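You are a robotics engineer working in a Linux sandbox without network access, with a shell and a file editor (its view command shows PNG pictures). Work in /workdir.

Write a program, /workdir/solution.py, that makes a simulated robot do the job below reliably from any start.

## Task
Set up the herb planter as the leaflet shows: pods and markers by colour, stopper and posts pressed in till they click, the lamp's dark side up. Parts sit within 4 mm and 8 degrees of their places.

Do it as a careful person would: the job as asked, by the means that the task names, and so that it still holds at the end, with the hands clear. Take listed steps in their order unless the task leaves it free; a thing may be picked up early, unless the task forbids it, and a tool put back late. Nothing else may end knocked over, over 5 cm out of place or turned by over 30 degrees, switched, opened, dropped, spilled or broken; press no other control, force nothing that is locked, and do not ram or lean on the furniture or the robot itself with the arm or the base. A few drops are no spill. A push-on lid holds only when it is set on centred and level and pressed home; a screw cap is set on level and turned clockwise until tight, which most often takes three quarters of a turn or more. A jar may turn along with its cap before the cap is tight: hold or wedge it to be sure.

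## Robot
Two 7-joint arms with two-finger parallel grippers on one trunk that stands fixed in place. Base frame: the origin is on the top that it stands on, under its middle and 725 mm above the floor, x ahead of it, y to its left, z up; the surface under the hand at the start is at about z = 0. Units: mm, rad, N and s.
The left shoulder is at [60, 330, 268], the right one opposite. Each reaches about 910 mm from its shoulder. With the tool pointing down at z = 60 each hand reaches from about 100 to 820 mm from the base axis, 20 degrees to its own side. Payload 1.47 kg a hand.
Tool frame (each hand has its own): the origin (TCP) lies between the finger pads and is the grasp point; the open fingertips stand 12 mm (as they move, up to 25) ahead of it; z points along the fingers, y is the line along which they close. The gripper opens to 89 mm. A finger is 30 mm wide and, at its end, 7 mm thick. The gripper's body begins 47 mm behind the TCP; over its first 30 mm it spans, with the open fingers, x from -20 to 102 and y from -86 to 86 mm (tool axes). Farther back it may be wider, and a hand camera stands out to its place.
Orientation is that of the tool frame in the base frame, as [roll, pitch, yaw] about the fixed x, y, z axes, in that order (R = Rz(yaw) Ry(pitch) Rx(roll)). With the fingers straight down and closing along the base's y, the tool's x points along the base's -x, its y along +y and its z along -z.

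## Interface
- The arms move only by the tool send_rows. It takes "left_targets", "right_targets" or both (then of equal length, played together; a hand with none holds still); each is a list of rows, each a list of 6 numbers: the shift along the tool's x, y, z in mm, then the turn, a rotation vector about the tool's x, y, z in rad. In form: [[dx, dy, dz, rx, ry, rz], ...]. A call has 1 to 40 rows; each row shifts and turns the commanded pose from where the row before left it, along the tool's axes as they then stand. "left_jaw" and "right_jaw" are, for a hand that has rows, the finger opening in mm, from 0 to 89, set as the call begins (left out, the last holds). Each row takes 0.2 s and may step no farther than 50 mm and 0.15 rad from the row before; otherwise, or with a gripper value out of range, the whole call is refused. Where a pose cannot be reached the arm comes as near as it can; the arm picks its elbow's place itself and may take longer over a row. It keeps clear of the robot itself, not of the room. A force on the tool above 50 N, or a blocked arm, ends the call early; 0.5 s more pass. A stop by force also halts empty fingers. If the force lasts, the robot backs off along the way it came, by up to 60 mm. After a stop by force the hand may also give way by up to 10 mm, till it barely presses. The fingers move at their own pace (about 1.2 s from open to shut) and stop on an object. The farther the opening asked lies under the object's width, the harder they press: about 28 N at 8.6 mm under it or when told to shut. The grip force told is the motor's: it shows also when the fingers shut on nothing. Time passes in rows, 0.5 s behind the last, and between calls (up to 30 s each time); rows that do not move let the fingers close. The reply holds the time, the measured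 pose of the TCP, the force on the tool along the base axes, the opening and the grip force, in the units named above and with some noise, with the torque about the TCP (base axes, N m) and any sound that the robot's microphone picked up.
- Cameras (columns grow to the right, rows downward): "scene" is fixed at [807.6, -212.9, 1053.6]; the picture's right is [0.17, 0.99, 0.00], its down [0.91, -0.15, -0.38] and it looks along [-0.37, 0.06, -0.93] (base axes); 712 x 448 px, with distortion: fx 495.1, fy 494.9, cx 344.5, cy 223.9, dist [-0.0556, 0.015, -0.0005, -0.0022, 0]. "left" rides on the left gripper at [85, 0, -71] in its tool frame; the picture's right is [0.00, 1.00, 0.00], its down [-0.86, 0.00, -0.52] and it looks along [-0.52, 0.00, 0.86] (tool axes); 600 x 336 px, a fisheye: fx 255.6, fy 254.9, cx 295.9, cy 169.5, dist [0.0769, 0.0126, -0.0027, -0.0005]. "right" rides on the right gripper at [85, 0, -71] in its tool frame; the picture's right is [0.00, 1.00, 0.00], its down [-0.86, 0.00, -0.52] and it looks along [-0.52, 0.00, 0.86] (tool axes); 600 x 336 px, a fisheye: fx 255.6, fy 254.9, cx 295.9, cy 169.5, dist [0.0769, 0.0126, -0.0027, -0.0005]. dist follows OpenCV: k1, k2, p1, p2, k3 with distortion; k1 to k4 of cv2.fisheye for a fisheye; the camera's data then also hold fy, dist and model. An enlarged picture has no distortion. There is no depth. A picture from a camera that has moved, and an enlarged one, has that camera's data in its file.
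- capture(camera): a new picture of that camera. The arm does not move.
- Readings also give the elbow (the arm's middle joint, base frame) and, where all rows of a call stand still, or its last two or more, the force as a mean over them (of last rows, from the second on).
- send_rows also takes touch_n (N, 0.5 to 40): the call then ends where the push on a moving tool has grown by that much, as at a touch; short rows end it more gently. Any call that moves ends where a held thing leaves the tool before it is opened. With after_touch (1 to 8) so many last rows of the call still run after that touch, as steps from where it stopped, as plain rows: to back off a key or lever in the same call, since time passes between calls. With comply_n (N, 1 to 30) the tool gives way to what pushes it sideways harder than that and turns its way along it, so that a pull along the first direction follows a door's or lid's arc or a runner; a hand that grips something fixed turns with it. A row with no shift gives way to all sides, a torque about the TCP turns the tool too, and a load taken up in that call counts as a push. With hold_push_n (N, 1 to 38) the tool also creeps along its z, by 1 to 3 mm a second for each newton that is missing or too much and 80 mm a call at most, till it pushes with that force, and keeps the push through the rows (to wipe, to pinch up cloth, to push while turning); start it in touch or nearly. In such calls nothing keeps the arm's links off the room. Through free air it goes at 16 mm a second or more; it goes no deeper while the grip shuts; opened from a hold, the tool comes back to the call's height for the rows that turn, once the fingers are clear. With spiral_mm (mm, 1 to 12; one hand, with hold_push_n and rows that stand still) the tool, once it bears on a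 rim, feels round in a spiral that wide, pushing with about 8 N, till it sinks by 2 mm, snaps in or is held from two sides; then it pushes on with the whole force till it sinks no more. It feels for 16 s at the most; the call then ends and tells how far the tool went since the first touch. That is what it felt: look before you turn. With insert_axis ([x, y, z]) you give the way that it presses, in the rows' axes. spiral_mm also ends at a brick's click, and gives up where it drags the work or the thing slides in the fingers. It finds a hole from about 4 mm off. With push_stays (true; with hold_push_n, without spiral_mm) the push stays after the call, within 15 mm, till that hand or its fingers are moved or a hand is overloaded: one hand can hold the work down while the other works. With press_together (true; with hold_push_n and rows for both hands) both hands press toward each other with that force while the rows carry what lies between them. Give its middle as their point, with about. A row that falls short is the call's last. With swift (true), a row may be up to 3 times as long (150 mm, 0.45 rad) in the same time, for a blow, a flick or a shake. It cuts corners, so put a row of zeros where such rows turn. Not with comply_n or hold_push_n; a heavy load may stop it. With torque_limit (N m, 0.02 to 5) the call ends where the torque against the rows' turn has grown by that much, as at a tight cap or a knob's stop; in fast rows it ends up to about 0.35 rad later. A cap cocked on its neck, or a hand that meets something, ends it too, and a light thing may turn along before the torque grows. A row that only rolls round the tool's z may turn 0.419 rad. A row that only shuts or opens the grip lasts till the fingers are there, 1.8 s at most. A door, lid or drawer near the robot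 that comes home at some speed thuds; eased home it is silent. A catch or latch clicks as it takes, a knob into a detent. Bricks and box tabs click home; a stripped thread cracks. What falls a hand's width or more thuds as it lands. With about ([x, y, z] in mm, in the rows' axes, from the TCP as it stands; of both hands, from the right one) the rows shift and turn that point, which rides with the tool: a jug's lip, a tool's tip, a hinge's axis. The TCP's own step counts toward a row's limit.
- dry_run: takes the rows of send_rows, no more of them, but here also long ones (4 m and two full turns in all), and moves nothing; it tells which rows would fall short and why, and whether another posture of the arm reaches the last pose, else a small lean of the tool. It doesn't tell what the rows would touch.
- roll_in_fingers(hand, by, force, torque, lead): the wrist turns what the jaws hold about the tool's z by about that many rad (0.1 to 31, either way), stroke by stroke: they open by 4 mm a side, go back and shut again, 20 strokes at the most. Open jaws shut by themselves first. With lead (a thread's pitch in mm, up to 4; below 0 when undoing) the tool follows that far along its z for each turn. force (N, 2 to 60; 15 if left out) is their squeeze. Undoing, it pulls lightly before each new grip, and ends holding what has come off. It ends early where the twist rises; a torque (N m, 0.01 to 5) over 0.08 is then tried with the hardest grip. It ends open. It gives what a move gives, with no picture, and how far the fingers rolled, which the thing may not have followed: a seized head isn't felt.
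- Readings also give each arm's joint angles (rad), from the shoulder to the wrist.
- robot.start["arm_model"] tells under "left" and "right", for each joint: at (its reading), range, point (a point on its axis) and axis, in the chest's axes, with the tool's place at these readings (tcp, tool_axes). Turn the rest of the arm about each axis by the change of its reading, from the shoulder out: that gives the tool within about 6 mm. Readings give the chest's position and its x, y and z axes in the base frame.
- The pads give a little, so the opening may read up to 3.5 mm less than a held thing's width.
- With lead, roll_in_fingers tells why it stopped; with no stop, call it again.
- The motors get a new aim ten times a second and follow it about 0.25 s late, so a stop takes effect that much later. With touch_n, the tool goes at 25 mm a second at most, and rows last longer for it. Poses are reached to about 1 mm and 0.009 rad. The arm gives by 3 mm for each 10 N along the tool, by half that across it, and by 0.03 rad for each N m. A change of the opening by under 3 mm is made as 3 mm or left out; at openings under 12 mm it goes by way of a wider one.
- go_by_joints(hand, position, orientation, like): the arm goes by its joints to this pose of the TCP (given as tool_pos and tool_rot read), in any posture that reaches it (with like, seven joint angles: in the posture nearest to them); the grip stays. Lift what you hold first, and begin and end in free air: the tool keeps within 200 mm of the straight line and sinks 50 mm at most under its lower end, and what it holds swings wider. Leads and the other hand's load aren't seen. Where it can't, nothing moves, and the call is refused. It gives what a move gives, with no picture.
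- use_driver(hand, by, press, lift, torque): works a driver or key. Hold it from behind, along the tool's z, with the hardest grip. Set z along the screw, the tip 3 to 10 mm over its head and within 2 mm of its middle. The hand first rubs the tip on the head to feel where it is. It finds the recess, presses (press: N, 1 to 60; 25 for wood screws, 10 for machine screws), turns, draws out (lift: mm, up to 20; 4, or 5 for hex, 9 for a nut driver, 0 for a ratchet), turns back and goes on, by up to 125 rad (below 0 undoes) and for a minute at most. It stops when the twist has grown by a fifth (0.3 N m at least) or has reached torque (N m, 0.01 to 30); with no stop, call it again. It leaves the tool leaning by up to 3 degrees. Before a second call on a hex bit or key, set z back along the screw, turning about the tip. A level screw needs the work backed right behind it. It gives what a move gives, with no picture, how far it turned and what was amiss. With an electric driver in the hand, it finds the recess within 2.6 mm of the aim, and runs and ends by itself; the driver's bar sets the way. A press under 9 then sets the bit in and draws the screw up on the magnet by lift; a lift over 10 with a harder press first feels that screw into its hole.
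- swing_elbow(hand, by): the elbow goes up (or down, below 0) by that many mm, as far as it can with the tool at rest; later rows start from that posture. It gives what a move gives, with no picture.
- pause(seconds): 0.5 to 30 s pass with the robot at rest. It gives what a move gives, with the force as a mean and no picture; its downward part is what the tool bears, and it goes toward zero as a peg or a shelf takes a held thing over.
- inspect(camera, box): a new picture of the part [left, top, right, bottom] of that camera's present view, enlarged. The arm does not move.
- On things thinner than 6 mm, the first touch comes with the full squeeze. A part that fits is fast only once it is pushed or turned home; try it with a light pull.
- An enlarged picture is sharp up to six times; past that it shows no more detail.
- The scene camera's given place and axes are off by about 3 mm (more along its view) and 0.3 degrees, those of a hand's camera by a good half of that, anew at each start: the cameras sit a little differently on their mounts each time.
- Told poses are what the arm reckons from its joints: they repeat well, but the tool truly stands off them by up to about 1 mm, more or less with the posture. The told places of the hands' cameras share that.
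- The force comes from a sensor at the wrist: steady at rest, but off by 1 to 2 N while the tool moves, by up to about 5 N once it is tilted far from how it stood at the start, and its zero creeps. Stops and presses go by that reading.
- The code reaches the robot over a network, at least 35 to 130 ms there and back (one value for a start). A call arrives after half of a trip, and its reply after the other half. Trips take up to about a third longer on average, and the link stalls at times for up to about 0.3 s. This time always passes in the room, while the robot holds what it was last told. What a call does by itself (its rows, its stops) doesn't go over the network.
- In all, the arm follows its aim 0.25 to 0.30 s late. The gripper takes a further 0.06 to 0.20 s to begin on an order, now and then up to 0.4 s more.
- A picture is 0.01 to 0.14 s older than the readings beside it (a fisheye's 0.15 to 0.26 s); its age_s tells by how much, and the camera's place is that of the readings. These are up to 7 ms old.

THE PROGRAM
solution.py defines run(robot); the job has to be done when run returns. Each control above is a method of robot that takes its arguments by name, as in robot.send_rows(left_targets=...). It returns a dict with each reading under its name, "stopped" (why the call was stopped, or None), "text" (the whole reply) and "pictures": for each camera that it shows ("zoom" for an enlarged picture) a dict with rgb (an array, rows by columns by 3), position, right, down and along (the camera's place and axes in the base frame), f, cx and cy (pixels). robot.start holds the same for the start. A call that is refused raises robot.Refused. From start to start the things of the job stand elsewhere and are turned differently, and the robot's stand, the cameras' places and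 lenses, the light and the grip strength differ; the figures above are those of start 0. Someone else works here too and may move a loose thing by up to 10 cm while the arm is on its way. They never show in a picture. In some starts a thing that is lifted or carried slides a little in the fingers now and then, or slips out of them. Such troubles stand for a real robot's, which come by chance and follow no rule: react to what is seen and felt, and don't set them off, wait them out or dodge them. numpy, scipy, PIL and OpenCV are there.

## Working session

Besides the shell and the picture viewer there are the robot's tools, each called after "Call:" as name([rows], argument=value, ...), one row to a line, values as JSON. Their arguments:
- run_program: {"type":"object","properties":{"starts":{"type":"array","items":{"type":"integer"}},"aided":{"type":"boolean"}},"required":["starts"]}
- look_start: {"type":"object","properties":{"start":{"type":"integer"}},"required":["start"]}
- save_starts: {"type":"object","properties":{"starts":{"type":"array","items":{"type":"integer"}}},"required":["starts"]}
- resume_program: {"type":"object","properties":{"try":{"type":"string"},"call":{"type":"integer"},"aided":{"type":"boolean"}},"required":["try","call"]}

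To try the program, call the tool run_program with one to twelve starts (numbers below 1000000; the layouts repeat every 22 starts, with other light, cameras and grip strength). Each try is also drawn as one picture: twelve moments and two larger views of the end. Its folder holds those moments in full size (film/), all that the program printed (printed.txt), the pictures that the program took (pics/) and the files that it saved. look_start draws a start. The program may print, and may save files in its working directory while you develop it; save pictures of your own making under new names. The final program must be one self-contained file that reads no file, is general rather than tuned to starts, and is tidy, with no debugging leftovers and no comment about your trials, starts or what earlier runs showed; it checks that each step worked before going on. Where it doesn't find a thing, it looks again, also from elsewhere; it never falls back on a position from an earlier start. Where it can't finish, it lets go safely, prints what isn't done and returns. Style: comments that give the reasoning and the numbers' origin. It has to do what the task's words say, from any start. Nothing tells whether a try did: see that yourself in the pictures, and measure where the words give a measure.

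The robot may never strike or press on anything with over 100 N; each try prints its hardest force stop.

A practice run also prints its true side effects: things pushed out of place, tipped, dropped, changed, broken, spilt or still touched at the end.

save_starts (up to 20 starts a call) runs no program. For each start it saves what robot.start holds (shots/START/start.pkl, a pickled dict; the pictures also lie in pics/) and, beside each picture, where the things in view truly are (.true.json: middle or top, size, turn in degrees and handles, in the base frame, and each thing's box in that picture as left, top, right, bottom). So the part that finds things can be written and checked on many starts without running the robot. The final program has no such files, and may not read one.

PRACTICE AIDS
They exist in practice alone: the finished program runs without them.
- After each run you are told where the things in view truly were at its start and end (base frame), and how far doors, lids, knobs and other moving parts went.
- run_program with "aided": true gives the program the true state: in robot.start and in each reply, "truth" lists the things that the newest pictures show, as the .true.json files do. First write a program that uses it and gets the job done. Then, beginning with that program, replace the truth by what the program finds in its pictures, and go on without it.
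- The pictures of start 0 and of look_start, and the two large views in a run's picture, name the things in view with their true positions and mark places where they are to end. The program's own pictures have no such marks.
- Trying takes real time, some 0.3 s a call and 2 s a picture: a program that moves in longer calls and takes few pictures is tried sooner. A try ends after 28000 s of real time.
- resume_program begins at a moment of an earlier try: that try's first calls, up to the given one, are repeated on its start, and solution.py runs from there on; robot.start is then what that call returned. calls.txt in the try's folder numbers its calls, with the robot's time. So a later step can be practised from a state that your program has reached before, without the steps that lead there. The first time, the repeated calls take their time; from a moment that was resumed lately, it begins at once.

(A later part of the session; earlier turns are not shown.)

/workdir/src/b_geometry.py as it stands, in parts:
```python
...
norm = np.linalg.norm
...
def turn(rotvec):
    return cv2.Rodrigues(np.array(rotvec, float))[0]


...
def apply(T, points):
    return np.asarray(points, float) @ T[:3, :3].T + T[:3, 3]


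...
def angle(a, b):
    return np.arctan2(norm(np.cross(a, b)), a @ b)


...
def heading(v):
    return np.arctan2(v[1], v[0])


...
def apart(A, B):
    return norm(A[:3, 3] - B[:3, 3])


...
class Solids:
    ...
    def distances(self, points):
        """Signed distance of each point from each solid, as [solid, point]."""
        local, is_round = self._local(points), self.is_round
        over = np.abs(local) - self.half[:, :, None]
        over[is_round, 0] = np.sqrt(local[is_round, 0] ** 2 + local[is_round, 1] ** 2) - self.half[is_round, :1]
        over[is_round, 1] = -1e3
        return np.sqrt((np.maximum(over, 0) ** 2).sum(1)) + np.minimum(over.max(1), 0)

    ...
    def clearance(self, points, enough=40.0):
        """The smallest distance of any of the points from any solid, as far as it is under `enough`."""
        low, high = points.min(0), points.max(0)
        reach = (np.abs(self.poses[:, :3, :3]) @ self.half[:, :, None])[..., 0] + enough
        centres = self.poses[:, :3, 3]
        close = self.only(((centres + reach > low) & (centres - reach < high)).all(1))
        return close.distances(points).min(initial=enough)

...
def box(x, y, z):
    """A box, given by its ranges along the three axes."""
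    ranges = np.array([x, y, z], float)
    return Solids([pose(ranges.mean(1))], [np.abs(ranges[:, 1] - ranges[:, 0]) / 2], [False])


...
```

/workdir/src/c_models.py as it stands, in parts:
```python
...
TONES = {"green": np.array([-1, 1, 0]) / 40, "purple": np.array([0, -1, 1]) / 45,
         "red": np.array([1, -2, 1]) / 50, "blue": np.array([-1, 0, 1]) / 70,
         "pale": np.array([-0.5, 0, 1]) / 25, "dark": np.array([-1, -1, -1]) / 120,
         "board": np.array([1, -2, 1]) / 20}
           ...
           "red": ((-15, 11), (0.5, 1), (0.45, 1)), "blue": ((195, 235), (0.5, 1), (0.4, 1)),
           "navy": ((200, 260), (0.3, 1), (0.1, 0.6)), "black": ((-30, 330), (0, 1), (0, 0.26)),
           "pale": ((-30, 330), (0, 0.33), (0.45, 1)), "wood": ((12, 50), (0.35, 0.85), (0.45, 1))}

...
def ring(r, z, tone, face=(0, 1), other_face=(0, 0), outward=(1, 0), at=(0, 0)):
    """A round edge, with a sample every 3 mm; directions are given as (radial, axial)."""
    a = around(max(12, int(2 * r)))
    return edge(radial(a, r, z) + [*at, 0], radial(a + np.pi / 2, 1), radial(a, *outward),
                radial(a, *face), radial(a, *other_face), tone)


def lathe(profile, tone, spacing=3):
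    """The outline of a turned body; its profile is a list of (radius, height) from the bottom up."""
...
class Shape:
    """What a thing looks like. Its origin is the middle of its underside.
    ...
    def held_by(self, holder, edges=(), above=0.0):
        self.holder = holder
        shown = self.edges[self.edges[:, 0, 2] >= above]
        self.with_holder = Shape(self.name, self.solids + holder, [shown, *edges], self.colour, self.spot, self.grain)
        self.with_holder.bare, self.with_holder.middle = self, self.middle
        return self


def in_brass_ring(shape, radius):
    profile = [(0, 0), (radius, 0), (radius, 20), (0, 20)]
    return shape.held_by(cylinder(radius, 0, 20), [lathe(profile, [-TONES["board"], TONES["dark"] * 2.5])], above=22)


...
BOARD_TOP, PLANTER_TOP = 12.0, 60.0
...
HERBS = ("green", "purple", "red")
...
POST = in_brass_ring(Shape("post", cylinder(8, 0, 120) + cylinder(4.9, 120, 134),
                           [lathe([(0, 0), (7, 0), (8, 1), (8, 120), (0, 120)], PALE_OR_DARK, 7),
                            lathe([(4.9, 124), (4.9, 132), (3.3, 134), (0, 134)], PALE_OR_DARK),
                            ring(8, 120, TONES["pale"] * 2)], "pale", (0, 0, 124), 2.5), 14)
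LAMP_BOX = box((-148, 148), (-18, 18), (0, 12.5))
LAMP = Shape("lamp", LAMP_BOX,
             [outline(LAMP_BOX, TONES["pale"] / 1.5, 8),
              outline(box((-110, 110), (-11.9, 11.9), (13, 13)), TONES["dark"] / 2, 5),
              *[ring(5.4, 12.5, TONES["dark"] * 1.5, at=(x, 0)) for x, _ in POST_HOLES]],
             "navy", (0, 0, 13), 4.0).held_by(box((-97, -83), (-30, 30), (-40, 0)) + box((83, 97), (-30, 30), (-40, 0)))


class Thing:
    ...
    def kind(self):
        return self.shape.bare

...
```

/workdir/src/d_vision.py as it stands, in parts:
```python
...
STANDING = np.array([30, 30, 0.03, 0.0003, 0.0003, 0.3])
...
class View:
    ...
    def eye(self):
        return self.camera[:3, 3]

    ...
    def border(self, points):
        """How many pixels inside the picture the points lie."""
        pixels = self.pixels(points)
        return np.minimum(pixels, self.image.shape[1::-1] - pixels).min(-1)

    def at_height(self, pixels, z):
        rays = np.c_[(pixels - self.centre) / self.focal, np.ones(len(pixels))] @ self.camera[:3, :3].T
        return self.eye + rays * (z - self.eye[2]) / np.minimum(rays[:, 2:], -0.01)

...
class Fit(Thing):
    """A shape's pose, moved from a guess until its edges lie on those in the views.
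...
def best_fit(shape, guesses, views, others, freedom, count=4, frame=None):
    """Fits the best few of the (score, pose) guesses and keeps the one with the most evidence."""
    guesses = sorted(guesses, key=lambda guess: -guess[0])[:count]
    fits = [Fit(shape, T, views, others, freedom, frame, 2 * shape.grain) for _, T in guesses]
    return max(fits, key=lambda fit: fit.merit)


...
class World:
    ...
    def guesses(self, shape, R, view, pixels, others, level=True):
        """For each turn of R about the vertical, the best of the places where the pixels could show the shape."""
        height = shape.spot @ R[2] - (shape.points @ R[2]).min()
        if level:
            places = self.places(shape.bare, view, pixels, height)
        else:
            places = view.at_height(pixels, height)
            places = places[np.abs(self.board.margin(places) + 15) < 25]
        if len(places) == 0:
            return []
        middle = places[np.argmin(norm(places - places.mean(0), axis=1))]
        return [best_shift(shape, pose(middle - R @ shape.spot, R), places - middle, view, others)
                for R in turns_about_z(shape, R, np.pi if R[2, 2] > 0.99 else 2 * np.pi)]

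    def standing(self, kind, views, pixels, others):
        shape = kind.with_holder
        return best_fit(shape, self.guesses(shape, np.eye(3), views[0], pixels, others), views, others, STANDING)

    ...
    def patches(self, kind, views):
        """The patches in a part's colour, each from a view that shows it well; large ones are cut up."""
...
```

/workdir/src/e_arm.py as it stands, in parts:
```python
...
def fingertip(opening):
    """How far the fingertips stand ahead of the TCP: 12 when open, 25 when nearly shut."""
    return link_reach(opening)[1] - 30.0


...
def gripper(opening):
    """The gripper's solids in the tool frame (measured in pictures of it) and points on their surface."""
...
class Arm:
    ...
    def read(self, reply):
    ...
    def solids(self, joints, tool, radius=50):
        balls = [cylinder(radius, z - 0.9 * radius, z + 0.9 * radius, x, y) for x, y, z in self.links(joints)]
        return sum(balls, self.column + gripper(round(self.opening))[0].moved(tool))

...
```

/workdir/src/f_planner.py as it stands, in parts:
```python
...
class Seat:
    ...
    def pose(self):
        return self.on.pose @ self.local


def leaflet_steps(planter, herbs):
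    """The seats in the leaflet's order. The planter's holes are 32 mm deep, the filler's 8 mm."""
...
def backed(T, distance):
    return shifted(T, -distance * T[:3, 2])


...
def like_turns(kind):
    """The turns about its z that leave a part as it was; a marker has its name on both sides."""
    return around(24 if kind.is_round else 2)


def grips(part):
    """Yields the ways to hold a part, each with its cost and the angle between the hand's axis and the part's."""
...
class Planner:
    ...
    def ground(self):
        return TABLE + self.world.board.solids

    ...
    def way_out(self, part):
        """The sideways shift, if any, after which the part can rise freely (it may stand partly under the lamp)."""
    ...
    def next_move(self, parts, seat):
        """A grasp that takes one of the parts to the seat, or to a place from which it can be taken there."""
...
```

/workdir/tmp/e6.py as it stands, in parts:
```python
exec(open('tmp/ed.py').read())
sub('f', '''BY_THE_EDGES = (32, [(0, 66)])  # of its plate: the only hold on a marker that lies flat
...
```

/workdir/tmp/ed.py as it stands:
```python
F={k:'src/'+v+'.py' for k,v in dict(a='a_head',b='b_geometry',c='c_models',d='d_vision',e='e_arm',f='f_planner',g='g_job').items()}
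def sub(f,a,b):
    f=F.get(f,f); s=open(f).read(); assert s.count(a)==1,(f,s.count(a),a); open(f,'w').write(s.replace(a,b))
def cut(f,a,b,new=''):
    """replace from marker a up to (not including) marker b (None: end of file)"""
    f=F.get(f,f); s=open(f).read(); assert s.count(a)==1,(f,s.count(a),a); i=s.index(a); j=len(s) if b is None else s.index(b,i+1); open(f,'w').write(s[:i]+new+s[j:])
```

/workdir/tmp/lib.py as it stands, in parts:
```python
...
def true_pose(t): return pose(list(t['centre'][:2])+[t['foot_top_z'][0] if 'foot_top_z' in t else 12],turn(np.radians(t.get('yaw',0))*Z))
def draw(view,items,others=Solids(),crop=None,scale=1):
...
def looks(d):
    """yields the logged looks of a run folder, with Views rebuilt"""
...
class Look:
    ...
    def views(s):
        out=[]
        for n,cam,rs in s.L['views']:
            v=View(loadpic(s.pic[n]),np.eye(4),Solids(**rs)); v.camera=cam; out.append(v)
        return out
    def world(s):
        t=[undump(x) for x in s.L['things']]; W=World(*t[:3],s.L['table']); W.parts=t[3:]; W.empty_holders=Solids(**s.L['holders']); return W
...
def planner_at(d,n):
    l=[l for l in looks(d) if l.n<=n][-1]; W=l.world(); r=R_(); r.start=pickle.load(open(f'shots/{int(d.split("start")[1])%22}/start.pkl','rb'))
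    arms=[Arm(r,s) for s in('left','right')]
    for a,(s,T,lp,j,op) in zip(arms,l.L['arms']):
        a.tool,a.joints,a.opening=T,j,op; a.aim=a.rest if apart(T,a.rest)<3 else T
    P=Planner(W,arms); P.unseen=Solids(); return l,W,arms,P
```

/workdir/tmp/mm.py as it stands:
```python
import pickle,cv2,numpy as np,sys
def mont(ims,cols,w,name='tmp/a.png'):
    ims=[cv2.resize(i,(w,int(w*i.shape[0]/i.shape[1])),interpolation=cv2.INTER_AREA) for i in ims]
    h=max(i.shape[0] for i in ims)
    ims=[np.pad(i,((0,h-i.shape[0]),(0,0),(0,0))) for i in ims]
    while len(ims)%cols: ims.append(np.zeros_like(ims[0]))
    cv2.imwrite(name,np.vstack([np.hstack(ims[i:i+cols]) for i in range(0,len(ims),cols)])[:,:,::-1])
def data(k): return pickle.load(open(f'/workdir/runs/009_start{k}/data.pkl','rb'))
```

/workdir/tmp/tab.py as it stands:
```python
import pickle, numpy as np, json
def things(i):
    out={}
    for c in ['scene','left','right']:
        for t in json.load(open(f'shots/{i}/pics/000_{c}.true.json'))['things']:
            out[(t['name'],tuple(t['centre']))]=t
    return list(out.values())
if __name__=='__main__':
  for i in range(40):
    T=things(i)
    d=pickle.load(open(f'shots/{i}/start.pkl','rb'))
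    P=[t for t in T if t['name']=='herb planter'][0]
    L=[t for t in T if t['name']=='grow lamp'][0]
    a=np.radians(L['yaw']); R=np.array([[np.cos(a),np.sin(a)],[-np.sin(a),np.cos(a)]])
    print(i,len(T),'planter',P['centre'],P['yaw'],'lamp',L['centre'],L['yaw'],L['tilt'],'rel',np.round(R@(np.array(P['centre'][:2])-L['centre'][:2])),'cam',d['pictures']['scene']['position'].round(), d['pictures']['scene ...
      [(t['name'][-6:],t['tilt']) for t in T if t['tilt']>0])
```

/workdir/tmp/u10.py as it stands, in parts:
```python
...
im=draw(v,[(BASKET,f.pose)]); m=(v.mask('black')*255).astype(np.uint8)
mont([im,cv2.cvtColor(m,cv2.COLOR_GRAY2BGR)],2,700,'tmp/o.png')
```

```bash
cd /workdir && cat tmp/t4.py; cat tmp/lib.py | head -60
```

```text
# scene detection on the recorded surveys
from lib import *
for d in sorted(sum((glob.glob(f'runs/{a}_start*') for a in sys.argv[1:]),[])):
    l=[l for l in looks(d) if l.tag=='survey']
    if not l: continue
    l=l[0]; W=l.world(); V=l.views(); old=W.parts; W.parts=[]; t0=time.time()
    W.leaflet.pose=Fit(LEAFLET,W.leaflet.pose,V,W.planter.solids,STANDING,reach=14).pose
    W.search(V[1:])
    from tab import things
    print(d[5:],report(W,things(int(d.split('start')[1])%22)),read_leaflet(W.leaflet,V[0])==list(HERBS),round(time.time()-t0,1),flush=True)
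import sys,glob,pickle,time
sys.path.insert(0,'/workdir/tmp')
from mm import *
for _f in sorted(glob.glob('/workdir/src/[a-z]_*.py')): exec(compile(open(_f).read(),_f,'exec'),globals())
np.set_printoptions(precision=2,suppress=True,linewidth=160)
def shape_of(n):
    w=n.split()
    if 'pod' in w: return PODS[w[0]]
    if 'marker' in w: return MARKERS[w[0]]
    return dict(planter=PLANTER,basket=BASKET,dome=DOME,lamp=LAMP,stopper=STOPPER,post=POST)[w[-1]]
def true_pose(t): return pose(list(t['centre'][:2])+[t['foot_top_z'][0] if 'foot_top_z' in t else 12],turn(np.radians(t.get('yaw',0))*Z))
def draw(view,items,others=Solids(),crop=None,scale=1):
    im=np.ascontiguousarray(view.image.clip(0,255).astype(np.uint8))
    im=cv2.resize(im,None,fx=scale,fy=scale,interpolation=cv2.INTER_CUBIC)
    for sh,T in items:
        p,a,o,c,n=view.offsets(sh,T,others,1.5)
        for uv,oo,cc in zip(view.pixels(p),o,c):
            g=cc*np.exp(-.5*(oo/1.5/n)**2)
            cv2.circle(im,tuple((((uv+.5)*scale-.5)*16).astype(int)),20,(0,255,255) if g>.5 else (255,0,255),-1,cv2.LINE_AA,4)
    if crop is not None:
        u,v=(view.pixels(crop[0])*scale).astype(int); r=int(crop[1]/view.pixel_size(crop[0])*scale)
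        im=cv2.getRectSubPix(im,(2*r,2*r),(float(u),float(v)))
    return im
sys.path.insert(0,'/workdir/dev'); import cam0
class FView(View):
    def __init__(s,p,*a): View.__init__(s,p,*a); s.p=dict(p)
    def pixels(s,P):
        s.p.update(position=s.eye,right=s.camera[:3,0],down=s.camera[:3,1],along=s.camera[:3,2]); return cam0.project(s.p,P)
def tune(make,params,cases,freedom,iters=4,reach=2.0):
    """cases: list of [views,pose,others]; joint fit of shape params"""
    names=list(params); p=np.array([params[n] for n in names],float)
    for it in range(iters):
        sh=make(**dict(zip(names,p))); dP=[]
        for i in range(len(p)):
            for e in (1e-4,-1e-4):
                q=p.copy(); q[i]+=e; s2=make(**dict(zip(names,q)))
                if s2.edges.shape==sh.edges.shape: break
            dP.append((s2.edges[:,0]-sh.edges[:,0])/e)
        dP=np.array(dP); H=np.eye(len(p))*.3; g=np.zeros(len(p)); sh_=[]
        for c in cases:
            f=Fit(sh,c[1],c[0],c[2],freedom,reach=3); c[1]=T=f.pose; sh_.append(f.share); A=[];b=[];w=[]
            for v in c[0]:
                P,a,o,cl,n=v.offsets(sh,T,c[2],reach)
                if not len(P): continue
                idx=norm(apply(inverse(T),P)[:,None]-sh.edges[None,:,0],axis=2).argmin(1)
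                A.append(np.c_[np.einsum('pnj,nj->np',dP[:,idx],a@T[:3,:3]),a,np.cross(P-apply(T,sh.middle),a)]);b.append(o);w.append(cl/n**2/(1+(o/1.2)**2)**2/4)
            if not A: continue
            A,b,w=map(np.concatenate,(A,b,w)); M=(A.T*w)@A; r=A.T@(w*b); m=len(p)
            K=M[:m,m:]@np.linalg.inv(M[m:,m:]+np.diag(1/np.array(freedom)**2)); H+=M[:m,:m]-K@M[m:,:m]; g+=r[:m]-K@r[m:]
        p+=np.linalg.solve(H,g)
    print(sh.name,len(cases),'share',np.round(np.percentile(sh_,[0,50,100]),2),' '.join(f'{n}={v:.2f}±{s:.2f}' for n,v,s in zip(names,p,np.sqrt(np.diag(np.linalg.inv(H))))))
    return sh
import json
def loadpic(f):
    j=json.load(open(f[:-4]+'.json')); j['rgb']=cv2.imread(f)[:,:,::-1]; return j
def undist(p):
    K=np.array([[p['f'],0,p['cx']],[0,p['fy'],p['cy']],[0,0,1]]); K2=K.copy(); K2[1,1]=p['f']
    q=dict(p); q['rgb']=cv2.undistort(np.ascontiguousarray(p['rgb']),K,np.array(p['dist']),None,K2); return q
def report(W,truth):
    out=[]; left=list(W.parts)
```

```bash
cd /workdir && cat > tmp/d1.py <<'EOF'
from lib import *
l=[l for l in looks('runs/021_start126') if l.tag=='survey'][0]; W=l.world(); V=l.views(); W.parts=[]
ims=[]
for view,pix in W.patches(LAMP,V[1:]):
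    f=W.standing(LAMP,[view],pix,W.solids()); P=view.at_height(pix,65)
    print(V.index(view),len(pix),P.min(0),P.max(0),f.middle,f.share,f.samples,f.merit)
    if f.share>.5:
        t=Fit(f.shape,pose([410,-50,52],f.pose[:3,:3]),[view],W.solids(),STANDING); print('   true',t.middle,t.share,t.samples,t.merit)
        print([ (round(s,2),T[:3,3].round()) for s,T in sorted(W.guesses(f.shape,np.eye(3),view,pix,W.solids()),key=lambda g:-g[0])[:4]])
        ims+=[draw(view,[(f.shape,f.pose)],crop=(t.middle,200)),draw(view,[(t.shape,t.pose)],crop=(t.middle,200))]
mont(ims[:2],2,600,'tmp/o.png')
EOF
python tmp/d1.py
```

```text
2 6 [ 309.4  -221.81   65.  ] [ 317.21 -209.11   65.  ] [ 300.94 -197.65   46.25] 0.08256058846299316 113 -47.17065350368178
4 17 [310.75 -28.93  65.  ] [315.25  72.64  65.  ] [304.12   7.47  46.25] 0.22407403879109913 104 -28.69629996572569
4 30 [436.11 123.29  65.  ] [472.39 150.89  65.  ] [467.97 142.21  58.25] 0.0941083475590661 125 -50.73645655511674
4 17 [325.21 -81.04  65.  ] [347.05 -59.07  65.  ] [323.98 -64.54  46.25] 0.1999587240099087 128 -38.40528332673169
4 107 [ 397.7  -160.29   65.  ] [422.7  -64.96  65.  ] [410.63 -77.99  58.25] 0.7230073037106373 204 45.493489956969995
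   true [410.62 -49.21  58.25] 0.9837861541011869 204 98.69237543664212
[(np.float32(0.72), array([411., -75.,  52.])), (np.float32(0.63), array([411., -75.,  52.])), (np.float32(0.28), array([ 416., -154.,   52.])), (np.float32(0.23), array([ 405., -121.,   52.]))]
5 107 [ 397.45 -159.72   65.  ] [422.48 -63.65  65.  ] [410.63 -78.    58.25] 0.7276928364298152 204 46.44933863168232
   true [410.63 -49.33  58.25] 0.9802107217224473 201 96.5223550662119
[(np.float32(0.65), array([411., -74.,  52.])), (np.float32(0.64), array([411., -74.,  52.])), (np.float32(0.26), array([ 416., -140.,   52.])), (np.float32(0.24), array([ 408., -118.,   52.]))]
```

View /workdir/tmp/o.png

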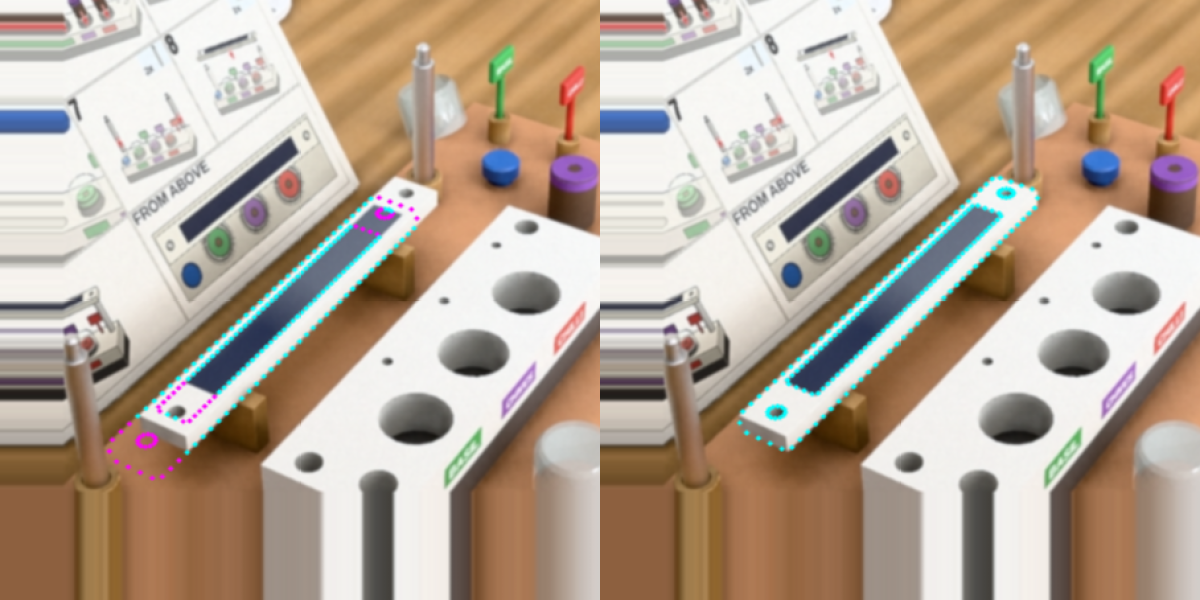

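```bash
cd /workdir && cat > tmp/e7.py <<'EOF'
exec(open('tmp/ed.py').read())
sub('c', '''           "navy": ((200, 260), (0.3, 1), (0.1, 0.6)), "black": ((-30, 330), (0, 1), (0, 0.26)),
           "pale": ((-30, 330), (0, 0.33), (0.45, 1)), "wood"''', '''           "black": ((-30, 330), (0, 1), (0, 0.26)), "pale": ((-30, 330), (0, 0.33), (0.45, 1)),
           "wood"''')
sub('c', '''             "navy", (0, 0, 13), 4.0).held_by(box((-97, -83), (-30, 30), (-40, 0)) + box((83, 97), (-30, 30), (-40, 0)))
''', '''             "pale", (0, 15, 12.5), 4.0).held_by(LAMP_STANDS)  # sought by its frame, as glare can whiten the panel
''')
sub('c', 'LAMP = Shape(', 'LAMP_STANDS = box((-97, -83), (-30, 30), (-40, 0)) + box((83, 97), (-30, 30), (-40, 0))\nLAMP = Shape(')
EOF
python tmp/e7.py; (python tmp/t4.py 014 021 & python tmp/t4.py 016 020; wait) | cut -c1-200 | sed -E 's/post \[[^]]*\]( t0.0)?;? ?/P /'
```

```text
016_start110 MISSED lamp P tilt 0; extra post [199. 115.  79.] t0.0 s0.67/93; extra post [ 69. 193.  67.] t0.0 s0.50/68 True 11.5
014_start13 dome e3 tilt 27/19 s0.93/70; extra P s0.66/91 True 11.9
014_start17 MISSED seed basket [301.0, -100.0, 22.0] tilt 90; dome e3 tilt 38/26 s0.91/72; post e1 tilt 0/0 s0.57/93; extra basket [-120.  177.   22.] t1.9 s0.61/71; extra P s
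016_start111 post e1 tilt 0/0 s0.63/94; extra P s0.70/82 True 16.0
016_start112 post e0 tilt 0/0 s0.61/91; extra P s0.68/91 True 11.5
014_start18 dome e5 tilt 11/0 s0.78/54; extra P s0.81/91 True 17.3
016_start114 post e0 tilt 0/0 s0.55/92; extra P s0.65/94 True 9.0
014_start2 post e0 tilt 0/0 s0.62/93; extra P s0.70/93 True 15.0
016_start115 extra P s0.74/91 True 17.1
014_start3 post e1 tilt 0/0 s0.54/94; extra P s0.71/90 True 14.5
016_start118 red pod e0 tilt 0/0 s0.62/73; dome e2 tilt 35/28 s0.87/71; post e1 tilt 0/0 s0.57/92; extra P s0.62/94 True 11.7
014_start6 dome e13 tilt 0/0 s0.77/70; post e1 tilt 0/0 s0.61/91; extra P s0.74/91 True 9.9
016_start119 dome e3 tilt 38/24 s0.83/71; dome e3 tilt 34/22 s0.92/70; extra P s0.69/94 True 19.6
014_start7 dome e1 tilt 38/26 s0.86/70; post e2 tilt 0/0 s0.50/84; extra P s0.68/91 True 17.0
016_start123 dome e3 tilt 31/19 s0.87/73; post e2 tilt 0/0 s0.61/93; extra P s0.73/91 True 20.6
014_start9 dome e1 tilt 14/22 s0.89/70; post e0 tilt 0/0 s0.64/93; extra P s0.70/93 True 26.5
016_start17 basket e6 tilt 22/21 s0.85/110; basket e24 tilt 88/90 s0.52/109; dome e3 tilt 40/26 s0.87/72; post e1 tilt 0/0 s0.54/93; extra P s0.64/93 True 20.2
021_start120 extra P s0.73/93 True 32.7
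016_start3 post e1 tilt 0/0 s0.59/93; extra P s0.71/89 True 26.1
021_start121 dome e3 tilt 33/23 s0.88/70; post e0 tilt 0/0 s0.63/92; extra P s0.71/92 True 16.0
020_start111 post e1 tilt 0/0 s0.62/94; extra P s0.72/77 True 21.3
021_start122 extra P s0.76/92 True 14.0
020_start112 post e0 tilt 0/0 s0.61/91; extra P s0.70/92 True 11.2
021_start124 dome e2 tilt 25/16 s0.78/70; extra P s0.64/93 True 17.9
020_start115 extra P s0.72/93 True 13.0
020_start118 red pod e0 tilt 0/0 s0.62/74; dome e1 tilt 41/28 s0.87/72; post e1 tilt 0/0 s0.55/92; extra P s0.63/93 True 14.3
021_start125 post e1 tilt 0/0 s0.59/93; extra P s0.67/91 True 21.4
020_start119 dome e3 tilt 38/24 s0.83/71; dome e3 tilt 35/22 s0.92/70; post e1 tilt 0/0 s0.65/95; extra P s0.70/93 True 27.3
021_start126 dome e24 tilt 64/20 s0.82/49; stopper e1 tilt 16/0 s0.84/45; post e2 tilt 0/0 s0.62/93; extra P s0.83/70 True 25.6
020_start9 dome e1 tilt 16/22 s0.87/70; post e0 tilt 0/0 s0.64/91; extra P s0.73/93 True 23.6
```

```bash
cd /workdir && cat > tmp/d2.py <<'EOF'
from lib import *
from tab import things
ims=[]
for d in ['016_start110','014_start7','016_start114','021_start126']:
    l=[l for l in looks('runs/'+d) if l.tag=='survey'][0]; W=l.world(); V=l.views()[1:]; W.parts=[p for p in W.parts if p.kind is not POST]
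    Lt=true_pose([t for t in things(int(d.split('start')[1])%22) if t['name']=='grow lamp'][0])
    for u in(-180,200):
        T=Lt@pose([u,30,-40]); v=max(V,key=lambda v:v.border(T[:3,3]+67*Z))
        f=Fit(POST.with_holder,T,[v],W.solids(),STANDING); print(d,f.share,f.samples)
        ims.append(draw(v,[(f.shape,f.pose)],W.solids(),crop=(f.middle,60),scale=3))
mont(ims,4,330,'tmp/o.png')
EOF
python tmp/d2.py
```

```text
016_start110 0.5768300517051705 93
016_start110 0.6698236543625893 93
014_start7 0.5052007778442332 83
014_start7 0.655414383066384 93
016_start114 0.5528969268506073 91
016_start114 0.6156173537186227 94
021_start126 0.6255600284369754 88
021_start126 0.7413368914626578 88
```

View /workdir/tmp/o.png

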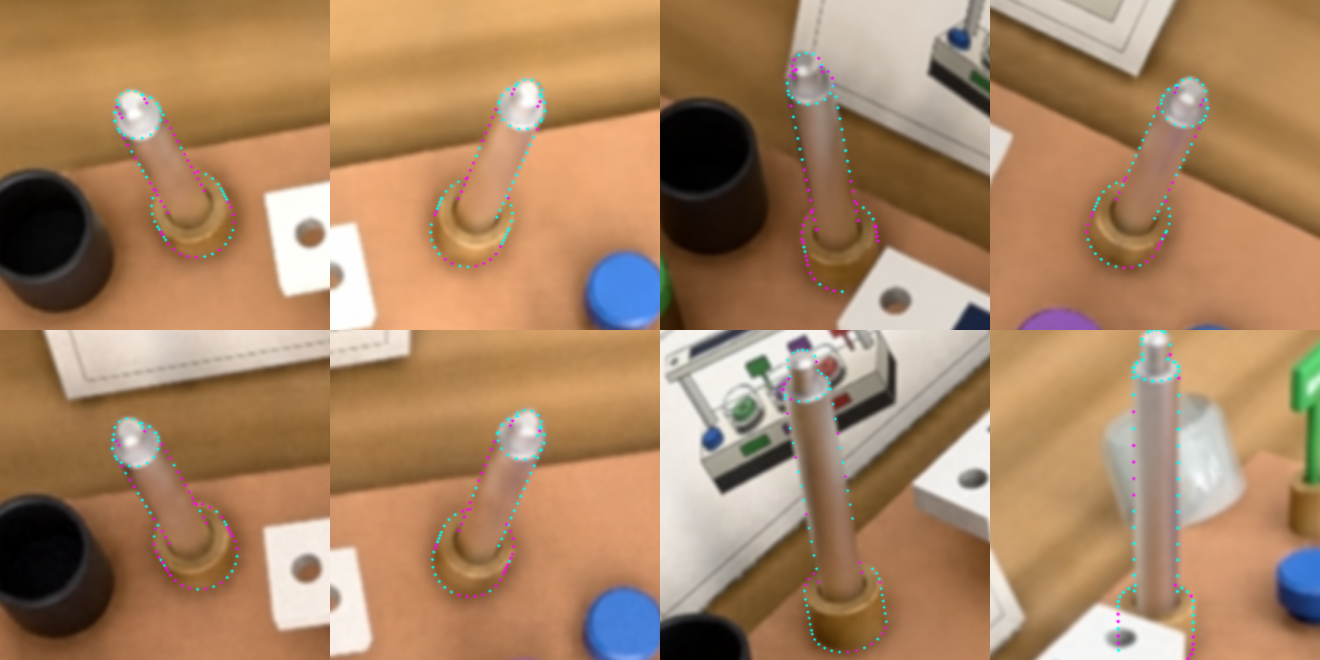

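```bash
cd /workdir && cat > tmp/e8.py <<'EOF'
exec(open('tmp/ed.py').read())
sub('d', '''            places = self.places(shape.bare, view, pixels, height)
''', '''            places = self.places(shape.bare, view, pixels, height)
            if shape is not shape.bare:  # the holders are fixed to the board
                places = places[np.abs(places[:, 2] - height - BOARD_TOP) < 3]
''')
EOF
python tmp/e8.py; cat > tmp/d3.py <<'EOF'
from lib import *
for d in sorted(sum((glob.glob(f'runs/{a}_start*') for a in sys.argv[1:]),[])):
    l=[l for l in looks(d) if l.tag=='survey'][0]; W=l.world(); V=l.views()[1:]; W.parts=[p for p in W.parts if p.kind is not POST]; out=[]
    for view,pix in W.patches(POST,V):
        g=W.guesses(POST.with_holder,np.eye(3),view,pix,W.solids())
        if not g: continue
        f=best_fit(POST.with_holder,g,[view],W.solids(),STANDING)
        if f.samples>=24 and all(norm(f.middle-o[1])>5 for o in out): out.append((f.share,f.middle,len(pix)))
    print(d[5:],' '.join(f'{s:.2f}({n})' for s,m,n in sorted(out,key=lambda o:-o[0])[:4]))
EOF
python tmp/d3.py 014 016 020 021 | paste - -
```

```text
014_start13 0.67(66) 0.66(68) 0.43(1280) 0.39(1060)	014_start17 0.62(67) 0.53(64) 0.49(474) 0.47(474)
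014_start18 0.81(115) 0.72(889) 0.34(1147) 0.30(1409)	014_start2 0.70(70) 0.60(749) 0.38(262) 0.36(1377)
014_start3 0.63(87) 0.54(485) 0.44(1314) 0.34(1182)	014_start6 0.71(73) 0.61(252) 0.34(812) 0.23(429)
014_start7 0.68(616) 0.50(1297) 0.45(1562) 0.43(151)	014_start9 0.70(93) 0.64(82) 0.48(925) 0.40(814)
016_start110 0.67(70) 0.41(69) 0.38(954) 0.30(432)	016_start111 0.61(673) 0.61(113) 0.40(1046) 0.39(208)
016_start112 0.68(76) 0.62(555) 0.44(1372) 0.36(235)	016_start114 0.65(77) 0.54(956) 0.44(243) 0.38(1398)
016_start115 0.74(74) 0.67(88) 0.41(755) 0.41(1240)	016_start118 0.60(80) 0.49(735) 0.40(480) 0.39(252)
016_start119 0.69(72) 0.65(72) 0.43(458) 0.42(477)	016_start123 0.73(94) 0.61(77) 0.38(1176) 0.31(28)
016_start17 0.64(67) 0.54(64) 0.51(474) 0.37(579)	016_start3 0.63(82) 0.59(490) 0.44(1305) 0.34(29)
020_start111 0.68(110) 0.59(673) 0.41(1046) 0.35(765)	020_start112 0.70(76) 0.62(552) 0.44(1373) 0.36(236)
020_start115 0.73(74) 0.65(89) 0.42(1244) 0.41(755)	020_start118 0.59(81) 0.48(737) 0.39(252) 0.38(480)
020_start119 0.70(70) 0.65(72) 0.44(477) 0.43(458)	020_start9 0.68(95) 0.64(82) 0.48(920) 0.39(819)
021_start120 0.72(84) 0.65(126) 0.38(241) 0.36(36)	021_start121 0.71(77) 0.60(549) 0.41(1358) 0.33(239)
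021_start122 0.76(94) 0.68(80) 0.35(1006) 0.30(707)	021_start124 0.67(117) 0.64(894) 0.45(1496) 0.37(1272)
021_start125 0.67(65) 0.59(69) 0.48(444) 0.40(950)	021_start126 0.73(154) 0.57(1515) 0.42(137) 0.40(948)
```

```bash
cd /workdir && cat > tmp/d4.py <<'EOF'
from lib import *
from tab import things
C=[]
for d in sorted(sum((glob.glob(f'runs/{a}_start*') for a in ['014','016','021']),[])):
    l=[l for l in looks(d) if l.tag=='survey'][0]; W=l.world(); V=l.views()[1:]; W.parts=[p for p in W.parts if p.kind is not POST]
    Lt=true_pose([t for t in things(int(d.split('start')[1])%22) if t['name']=='grow lamp'][0])
    C.append((d,W,W.solids(),list(W.patches(POST,V)),[apply(Lt,[u,30,27]) for u in(-180,200)]))
def mk(sp,g,hb,hd,inner,head):
    t=np.array([TONES['pale']*g,TONES['dark']*2.5]); ht=np.array([TONES['pale']*head,TONES['dark']*2.5])
    e=[lathe([(8,22),(8,116)],t,sp),lathe([(8,119),(8,120),(0,120)],ht),lathe([(4.9,124),(4.9,132),(3.3,134),(0,134)],ht),ring(8,120,TONES['pale']*2),
       lathe([(0,0),(14,0),(14,20),(0,20)],[-TONES['board']*hb,TONES['dark']*hd])]
    if inner: e.append(ring(9.5,20,[TONES['dark']*inner,TONES['board']*hb]))
    s=Shape('post',POST.with_holder.solids,e,'pale',POST.spot,2.5); s.bare=POST; s.middle=POST.middle; return s
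for p in eval(sys.argv[1]):
    sh=mk(*p); tr=[];ph=[];gap=[]
    for d,W,S,P,truth in C:
        best=[0,0,0]
        for view,pix in P:
            g=W.guesses(sh,np.eye(3),view,pix,S)
            if not g: continue
            f=best_fit(sh,g,[view],S,STANDING)
            if f.samples<24: continue
            e=[norm(f.middle-t) for t in truth]; i=int(np.argmin(e)) if min(e)<4 else 2; best[i]=max(best[i],f.share)
        tr+=best[:2]; ph.append(best[2]); gap.append(min(best[:2])-best[2])
    print(p,'true',np.percentile(tr,[0,5,20,50]),'phantom',np.percentile(ph,[50,90,100]),'gap',np.sort(gap)[:4],flush=True)
EOF
python tmp/d4.py "[(7,2.5,1,2.5,0,2.5),(7,2.5,2,2.5,0,2.5),(7,4,2,4,0,2.5),(14,2.5,2,2.5,0,2.5),(14,4,3,1,0,2.5)]" & python tmp/d4.py "[(7,2.5,2,2.5,5,2.5),(14,4,2,4,5,2.5),(7,4,3,4,5,2.5),(7,4,3,1,4,1.5),(7,5,2,6,0,2.5)]"; wait
```

```text
(7, 2.5, 1, 2.5, 0, 2.5) true [0.   0.   0.   0.53] phantom [0.68 0.75 0.79] gap [-0.79 -0.76 -0.75 -0.74]
(7, 2.5, 2, 2.5, 5, 2.5) true [0.   0.   0.   0.75] phantom [0.78 0.85 0.88] gap [-0.88 -0.88 -0.85 -0.85]
(7, 2.5, 2, 2.5, 0, 2.5) true [0.   0.   0.   0.72] phantom [0.78 0.84 0.88] gap [-0.88 -0.87 -0.85 -0.83]
(14, 4, 2, 4, 5, 2.5) true [0.   0.   0.   0.79] phantom [0.8  0.87 0.9 ] gap [-0.9  -0.89 -0.89 -0.85]
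(7, 4, 2, 4, 0, 2.5) true [0.   0.   0.   0.72] phantom [0.76 0.83 0.87] gap [-0.87 -0.85 -0.84 -0.82]
(7, 4, 3, 4, 5, 2.5) true [0.   0.   0.   0.76] phantom [0.79 0.86 0.89] gap [-0.89 -0.88 -0.86 -0.86]
(14, 2.5, 2, 2.5, 0, 2.5) true [0.   0.   0.   0.78] phantom [0.81 0.86 0.91] gap [-0.91 -0.91 -0.86 -0.86]
(7, 4, 3, 1, 4, 1.5) true [0.   0.   0.   0.76] phantom [0.78 0.85 0.89] gap [-0.89 -0.88 -0.86 -0.84]
(14, 4, 3, 1, 0, 2.5) true [0.   0.   0.   0.78] phantom [0.8  0.86 0.91] gap [-0.91 -0.89 -0.87 -0.85]
(7, 5, 2, 6, 0, 2.5) true [0.   0.   0.   0.67] phantom [0.76 0.82 0.86] gap [-0.86 -0.83 -0.83 -0.81]
```

```bash
cd /workdir && sed -i 's/\[apply(Lt,\[u,30,27\]) for u in(-180,200)\]/[apply(Lt,[u,v,27]) for u,v in((-180,30),(200,25))]/; s/min(e)<4/min(e)<6/' tmp/d4.py; python tmp/d4.py "[(7,2.5,1,2.5,0,2.5),(7,2.5,2,2.5,0,2.5),(7,4,2,4,0,2.5),(14,2.5,2,2.5,0,2.5),(14,4,3,1,0,2.5)]" & python tmp/d4.py "[(7,2.5,2,2.5,5,2.5),(14,4,2,4,5,2.5),(7,4,3,4,5,2.5),(7,4,3,1,4,1.5),(7,5,2,6,0,2.5)]"; wait
```

```text
(7, 2.5, 1, 2.5, 0, 2.5) true [0.43 0.53 0.6  0.65] phantom [0.44 0.46 0.49] gap [0.04 0.04 0.04 0.07]
(7, 2.5, 2, 2.5, 5, 2.5) true [0.69 0.74 0.76 0.79] phantom [0.43 0.48 0.49] gap [0.25 0.27 0.27 0.27]
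(7, 2.5, 2, 2.5, 0, 2.5) true [0.66 0.71 0.74 0.77] phantom [0.43 0.47 0.49] gap [0.22 0.22 0.23 0.24]
(14, 4, 2, 4, 5, 2.5) true [0.73 0.77 0.79 0.81] phantom [0.45 0.51 0.55] gap [0.24 0.27 0.28 0.28]
(7, 4, 2, 4, 0, 2.5) true [0.66 0.71 0.73 0.77] phantom [0.44 0.49 0.54] gap [0.19 0.22 0.22 0.23]
(7, 4, 3, 4, 5, 2.5) true [0.68 0.75 0.76 0.79] phantom [0.44 0.48 0.51] gap [0.25 0.25 0.26 0.28]
(14, 2.5, 2, 2.5, 0, 2.5) true [0.71 0.76 0.78 0.81] phantom [0.45 0.51 0.54] gap [0.21 0.25 0.26 0.28]
(7, 4, 3, 1, 4, 1.5) true [0.69 0.75 0.76 0.79] phantom [0.43 0.47 0.51] gap [0.24 0.26 0.28 0.28]
(14, 4, 3, 1, 0, 2.5) true [0.7  0.77 0.78 0.81] phantom [0.45 0.51 0.55] gap [0.23 0.24 0.26 0.26]
(7, 5, 2, 6, 0, 2.5) true [0.46 0.67 0.71 0.75] phantom [0.45 0.49 0.52] gap [0.06 0.16 0.19 0.2 ]
```

```bash
cd /workdir && cat > tmp/e9.py <<'EOF'
exec(open('tmp/ed.py').read())
sub('c', '[-TONES["board"], TONES["dark"] * 2.5]', '[-TONES["board"] * 2, TONES["dark"] * 2.5]')
EOF
python tmp/e9.py; sed -n '60,140p' tmp/lib.py | grep -A14 'def planner_at'; cat > tmp/d5.py <<'EOF'
from lib import *
ims=[]
for a in sys.argv[1:]:
    d='runs/'+a.replace('_','_start'); l=[l for l in looks(d) if l.tag=='measure'][-1]; P=planner_at(l); P=P[0] if isinstance(P,tuple) else P; W=P.world
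    f=l.fits[0]; p=min(W.parts,key=lambda p:norm(p.middle-f.middle)); p.pose=f.pose
    seat=[s for s in leaflet_steps(W.planter,HERBS) if s.kind is p.kind and not any(apart(q.pose,s.pose)<3 for q in W.parts)][0]
    m=P.next_move([p],seat); print(a,p.kind.name,m.cost,m.arm and (m.detail.grip.width,m.detail.seat is seat,m.tool[:3,2]))
    v=[x for x in looks(d) if x.tag=='again'][-1].views()[1:]; v=max(v,key=lambda v:v.border(p.middle)); ims.append(draw(v,[(p.kind,p.pose)],crop=(p.middle,130)))
mont(ims,3,400,'tmp/o.png')
EOF
python tmp/d5.py 021_120 021_121 021_122 021_124 021_125 021_126
```

```text
def planner_at(d,n):
    l=[l for l in looks(d) if l.n<=n][-1]; W=l.world(); r=R_(); r.start=pickle.load(open(f'shots/{int(d.split("start")[1])%22}/start.pkl','rb'))
    arms=[Arm(r,s) for s in('left','right')]
    for a,(s,T,lp,j,op) in zip(arms,l.L['arms']):
        a.tool,a.joints,a.opening=T,j,op; a.aim=a.rest if apart(T,a.rest)<3 else T
    P=Planner(W,arms); P.unseen=Solids(); return l,W,arms,PTraceback (most recent call last):
  File "/workdir/tmp/d5.py", line 4, in <module>
    d='runs/'+a.replace('_','_start'); l=[l for l in looks(d) if l.tag=='measure'][-1]; P=planner_at(l); P=P[0] if isinstance(P,tuple) else P; W=P.world
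                                                                                          ~~~~~~~~~~^^^
TypeError: planner_at() missing 1 required positional argument: 'n'
```

```bash
cd /workdir && sed -i 's/P=planner_at(l); P=P\[0\] if isinstance(P,tuple) else P;/P=planner_at(d,l.n)[3];/' tmp/d5.py; python tmp/d5.py 021_120 021_121 021_122 021_124 021_125 021_126
```

```text
021_120 purple pod inf None
021_121 post inf None
021_122 purple pod inf None
021_124 green marker inf None
021_125 green marker inf None
021_126 green marker inf None
```

View /workdir/tmp/o.png

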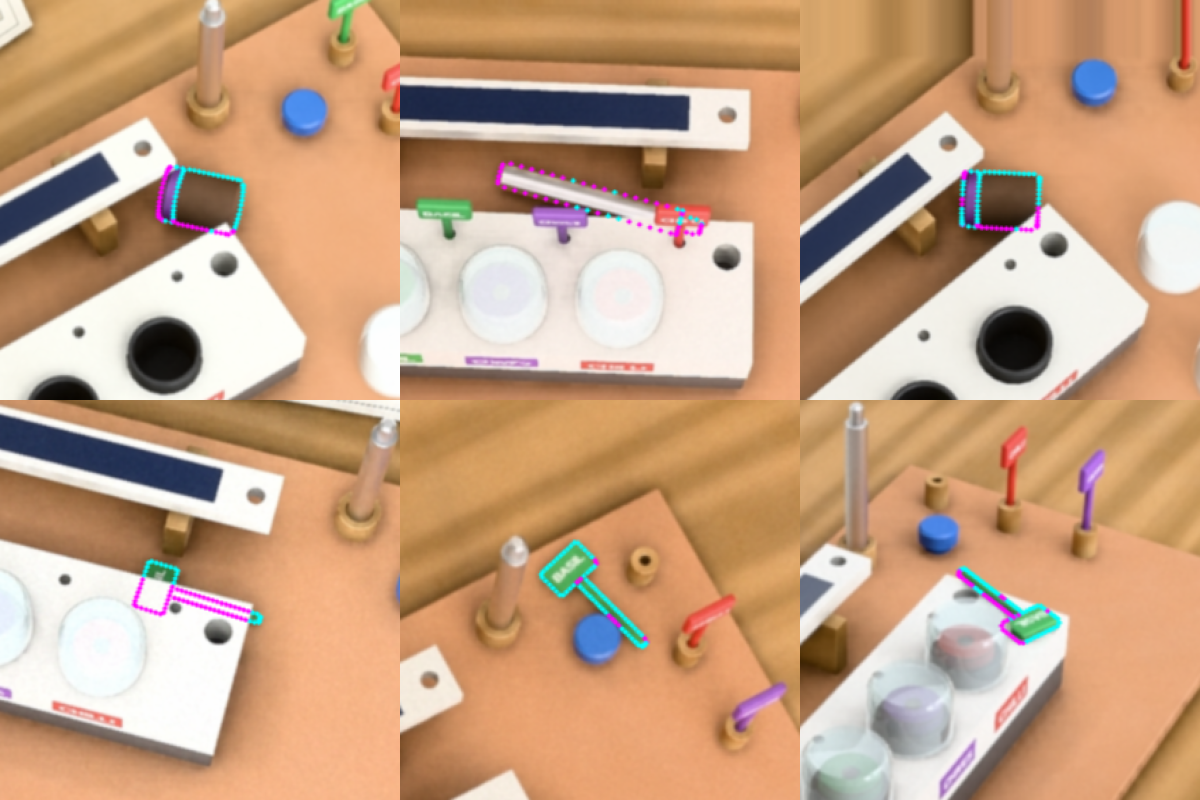

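```bash
cd /workdir && cat > tmp/d6.py <<'EOF'
from lib import *
for a in sys.argv[1:]:
    d='runs/'+a.replace('_','_start'); l=[l for l in looks(d) if l.tag=='measure'][-1]; P=planner_at(d,l.n)[3]; W=P.world
    f=l.fits[0]; p=min(W.parts,key=lambda p:norm(p.middle-f.middle)); p.pose=f.pose; R=[]
    names=[(t.kind.name,t.solids) for t in [W.planter,W.leaflet]+W.parts if t is not p]+[('holder',W.empty_holders)]
    level = heading(p.pose[2, :2]) if p.kind.is_round else 0.0
    for g,c,lean in grips(p):
        for an in like_turns(p.kind):
            T=p.pose@pose(R=turn((level+an)*Z))@g.tool
            if T[2,2]>-.6: continue
            op=g.width+9; pts=apply(backed(T,fingertip(op)-fingertip(g.width)),gripper(op)[1]); gr=P.ground().clearance(pts,9)
            cl=min((s.clearance(pts,20),n) for n,s in names); S=dict(names)[cl[1]]
            R.append((round(cl[0],1),cl[1],round(gr,1),g.width,int(np.degrees(lean)),int(np.degrees(angle(T[:3,2],-Z))),gripper(op)[1][W.solids(p).distances(pts).min(0).argmin()].round()))
    print(a,p.kind.name,P.way_out(p)); [print('   ',*r) for r in sorted([r for r in R if r[2]>-1],key=lambda r:-r[0])[:3]]
EOF
python tmp/d6.py 021_120 021_121 021_122 021_124 021_125 021_126
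```

```text
021_120 purple pod [8.66 5.   0.  ]
    2.4 lamp 1.1 36 59 33 [-14. -26. -31.]
    0.2 planter 0.7 36 135 43 [ 12.  49. -27.]
    0.2 planter 0.7 36 135 43 [-12. -49. -27.]
021_121 post [5.   8.66 0.  ]
    -5.3 lamp 1.5 16 90 0 [-12.  34. -21.]
    -5.3 lamp 1.5 16 90 0 [ 12. -34. -21.]
    -5.6 lamp 1.7 16 105 14 [ 12.  34. -21.]
021_122 purple pod [ 0. 20.  0.]
    0.2 lamp 2.9 36 119 31 [-16. -22.  -1.]
    0.2 lamp 2.9 36 119 31 [16. 22. -1.]
    -0.7 planter 1.1 36 135 44 [-14. -40. -31.]
021_124 green marker [0. 0. 0.]
    0.8 planter 1.5 80 90 0 [ 19. -26. -47.]
    0.7 dome 1.5 80 90 0 [-57. -25. -82.]
    -4.9 planter 1.5 6 119 30 [ 3. 22. 17.]
021_125 green marker [0. 0. 0.]
    4.9 holder 1.4 32 45 44 [ 16. -28.  24.]
    4.9 holder 1.4 32 45 44 [-16.  28.  24.]
    1.4 post 1.4 32 59 29 [-24. -52. -47.]
021_126 green marker [0. 0. 0.]
    0.6 planter 9.0 6 105 14 [-16.  15.  25.]
    0.5 planter 9.0 6 105 14 [ 16. -15.  25.]
    0.5 planter 9.0 6 105 14 [-16.  15.  25.]
```

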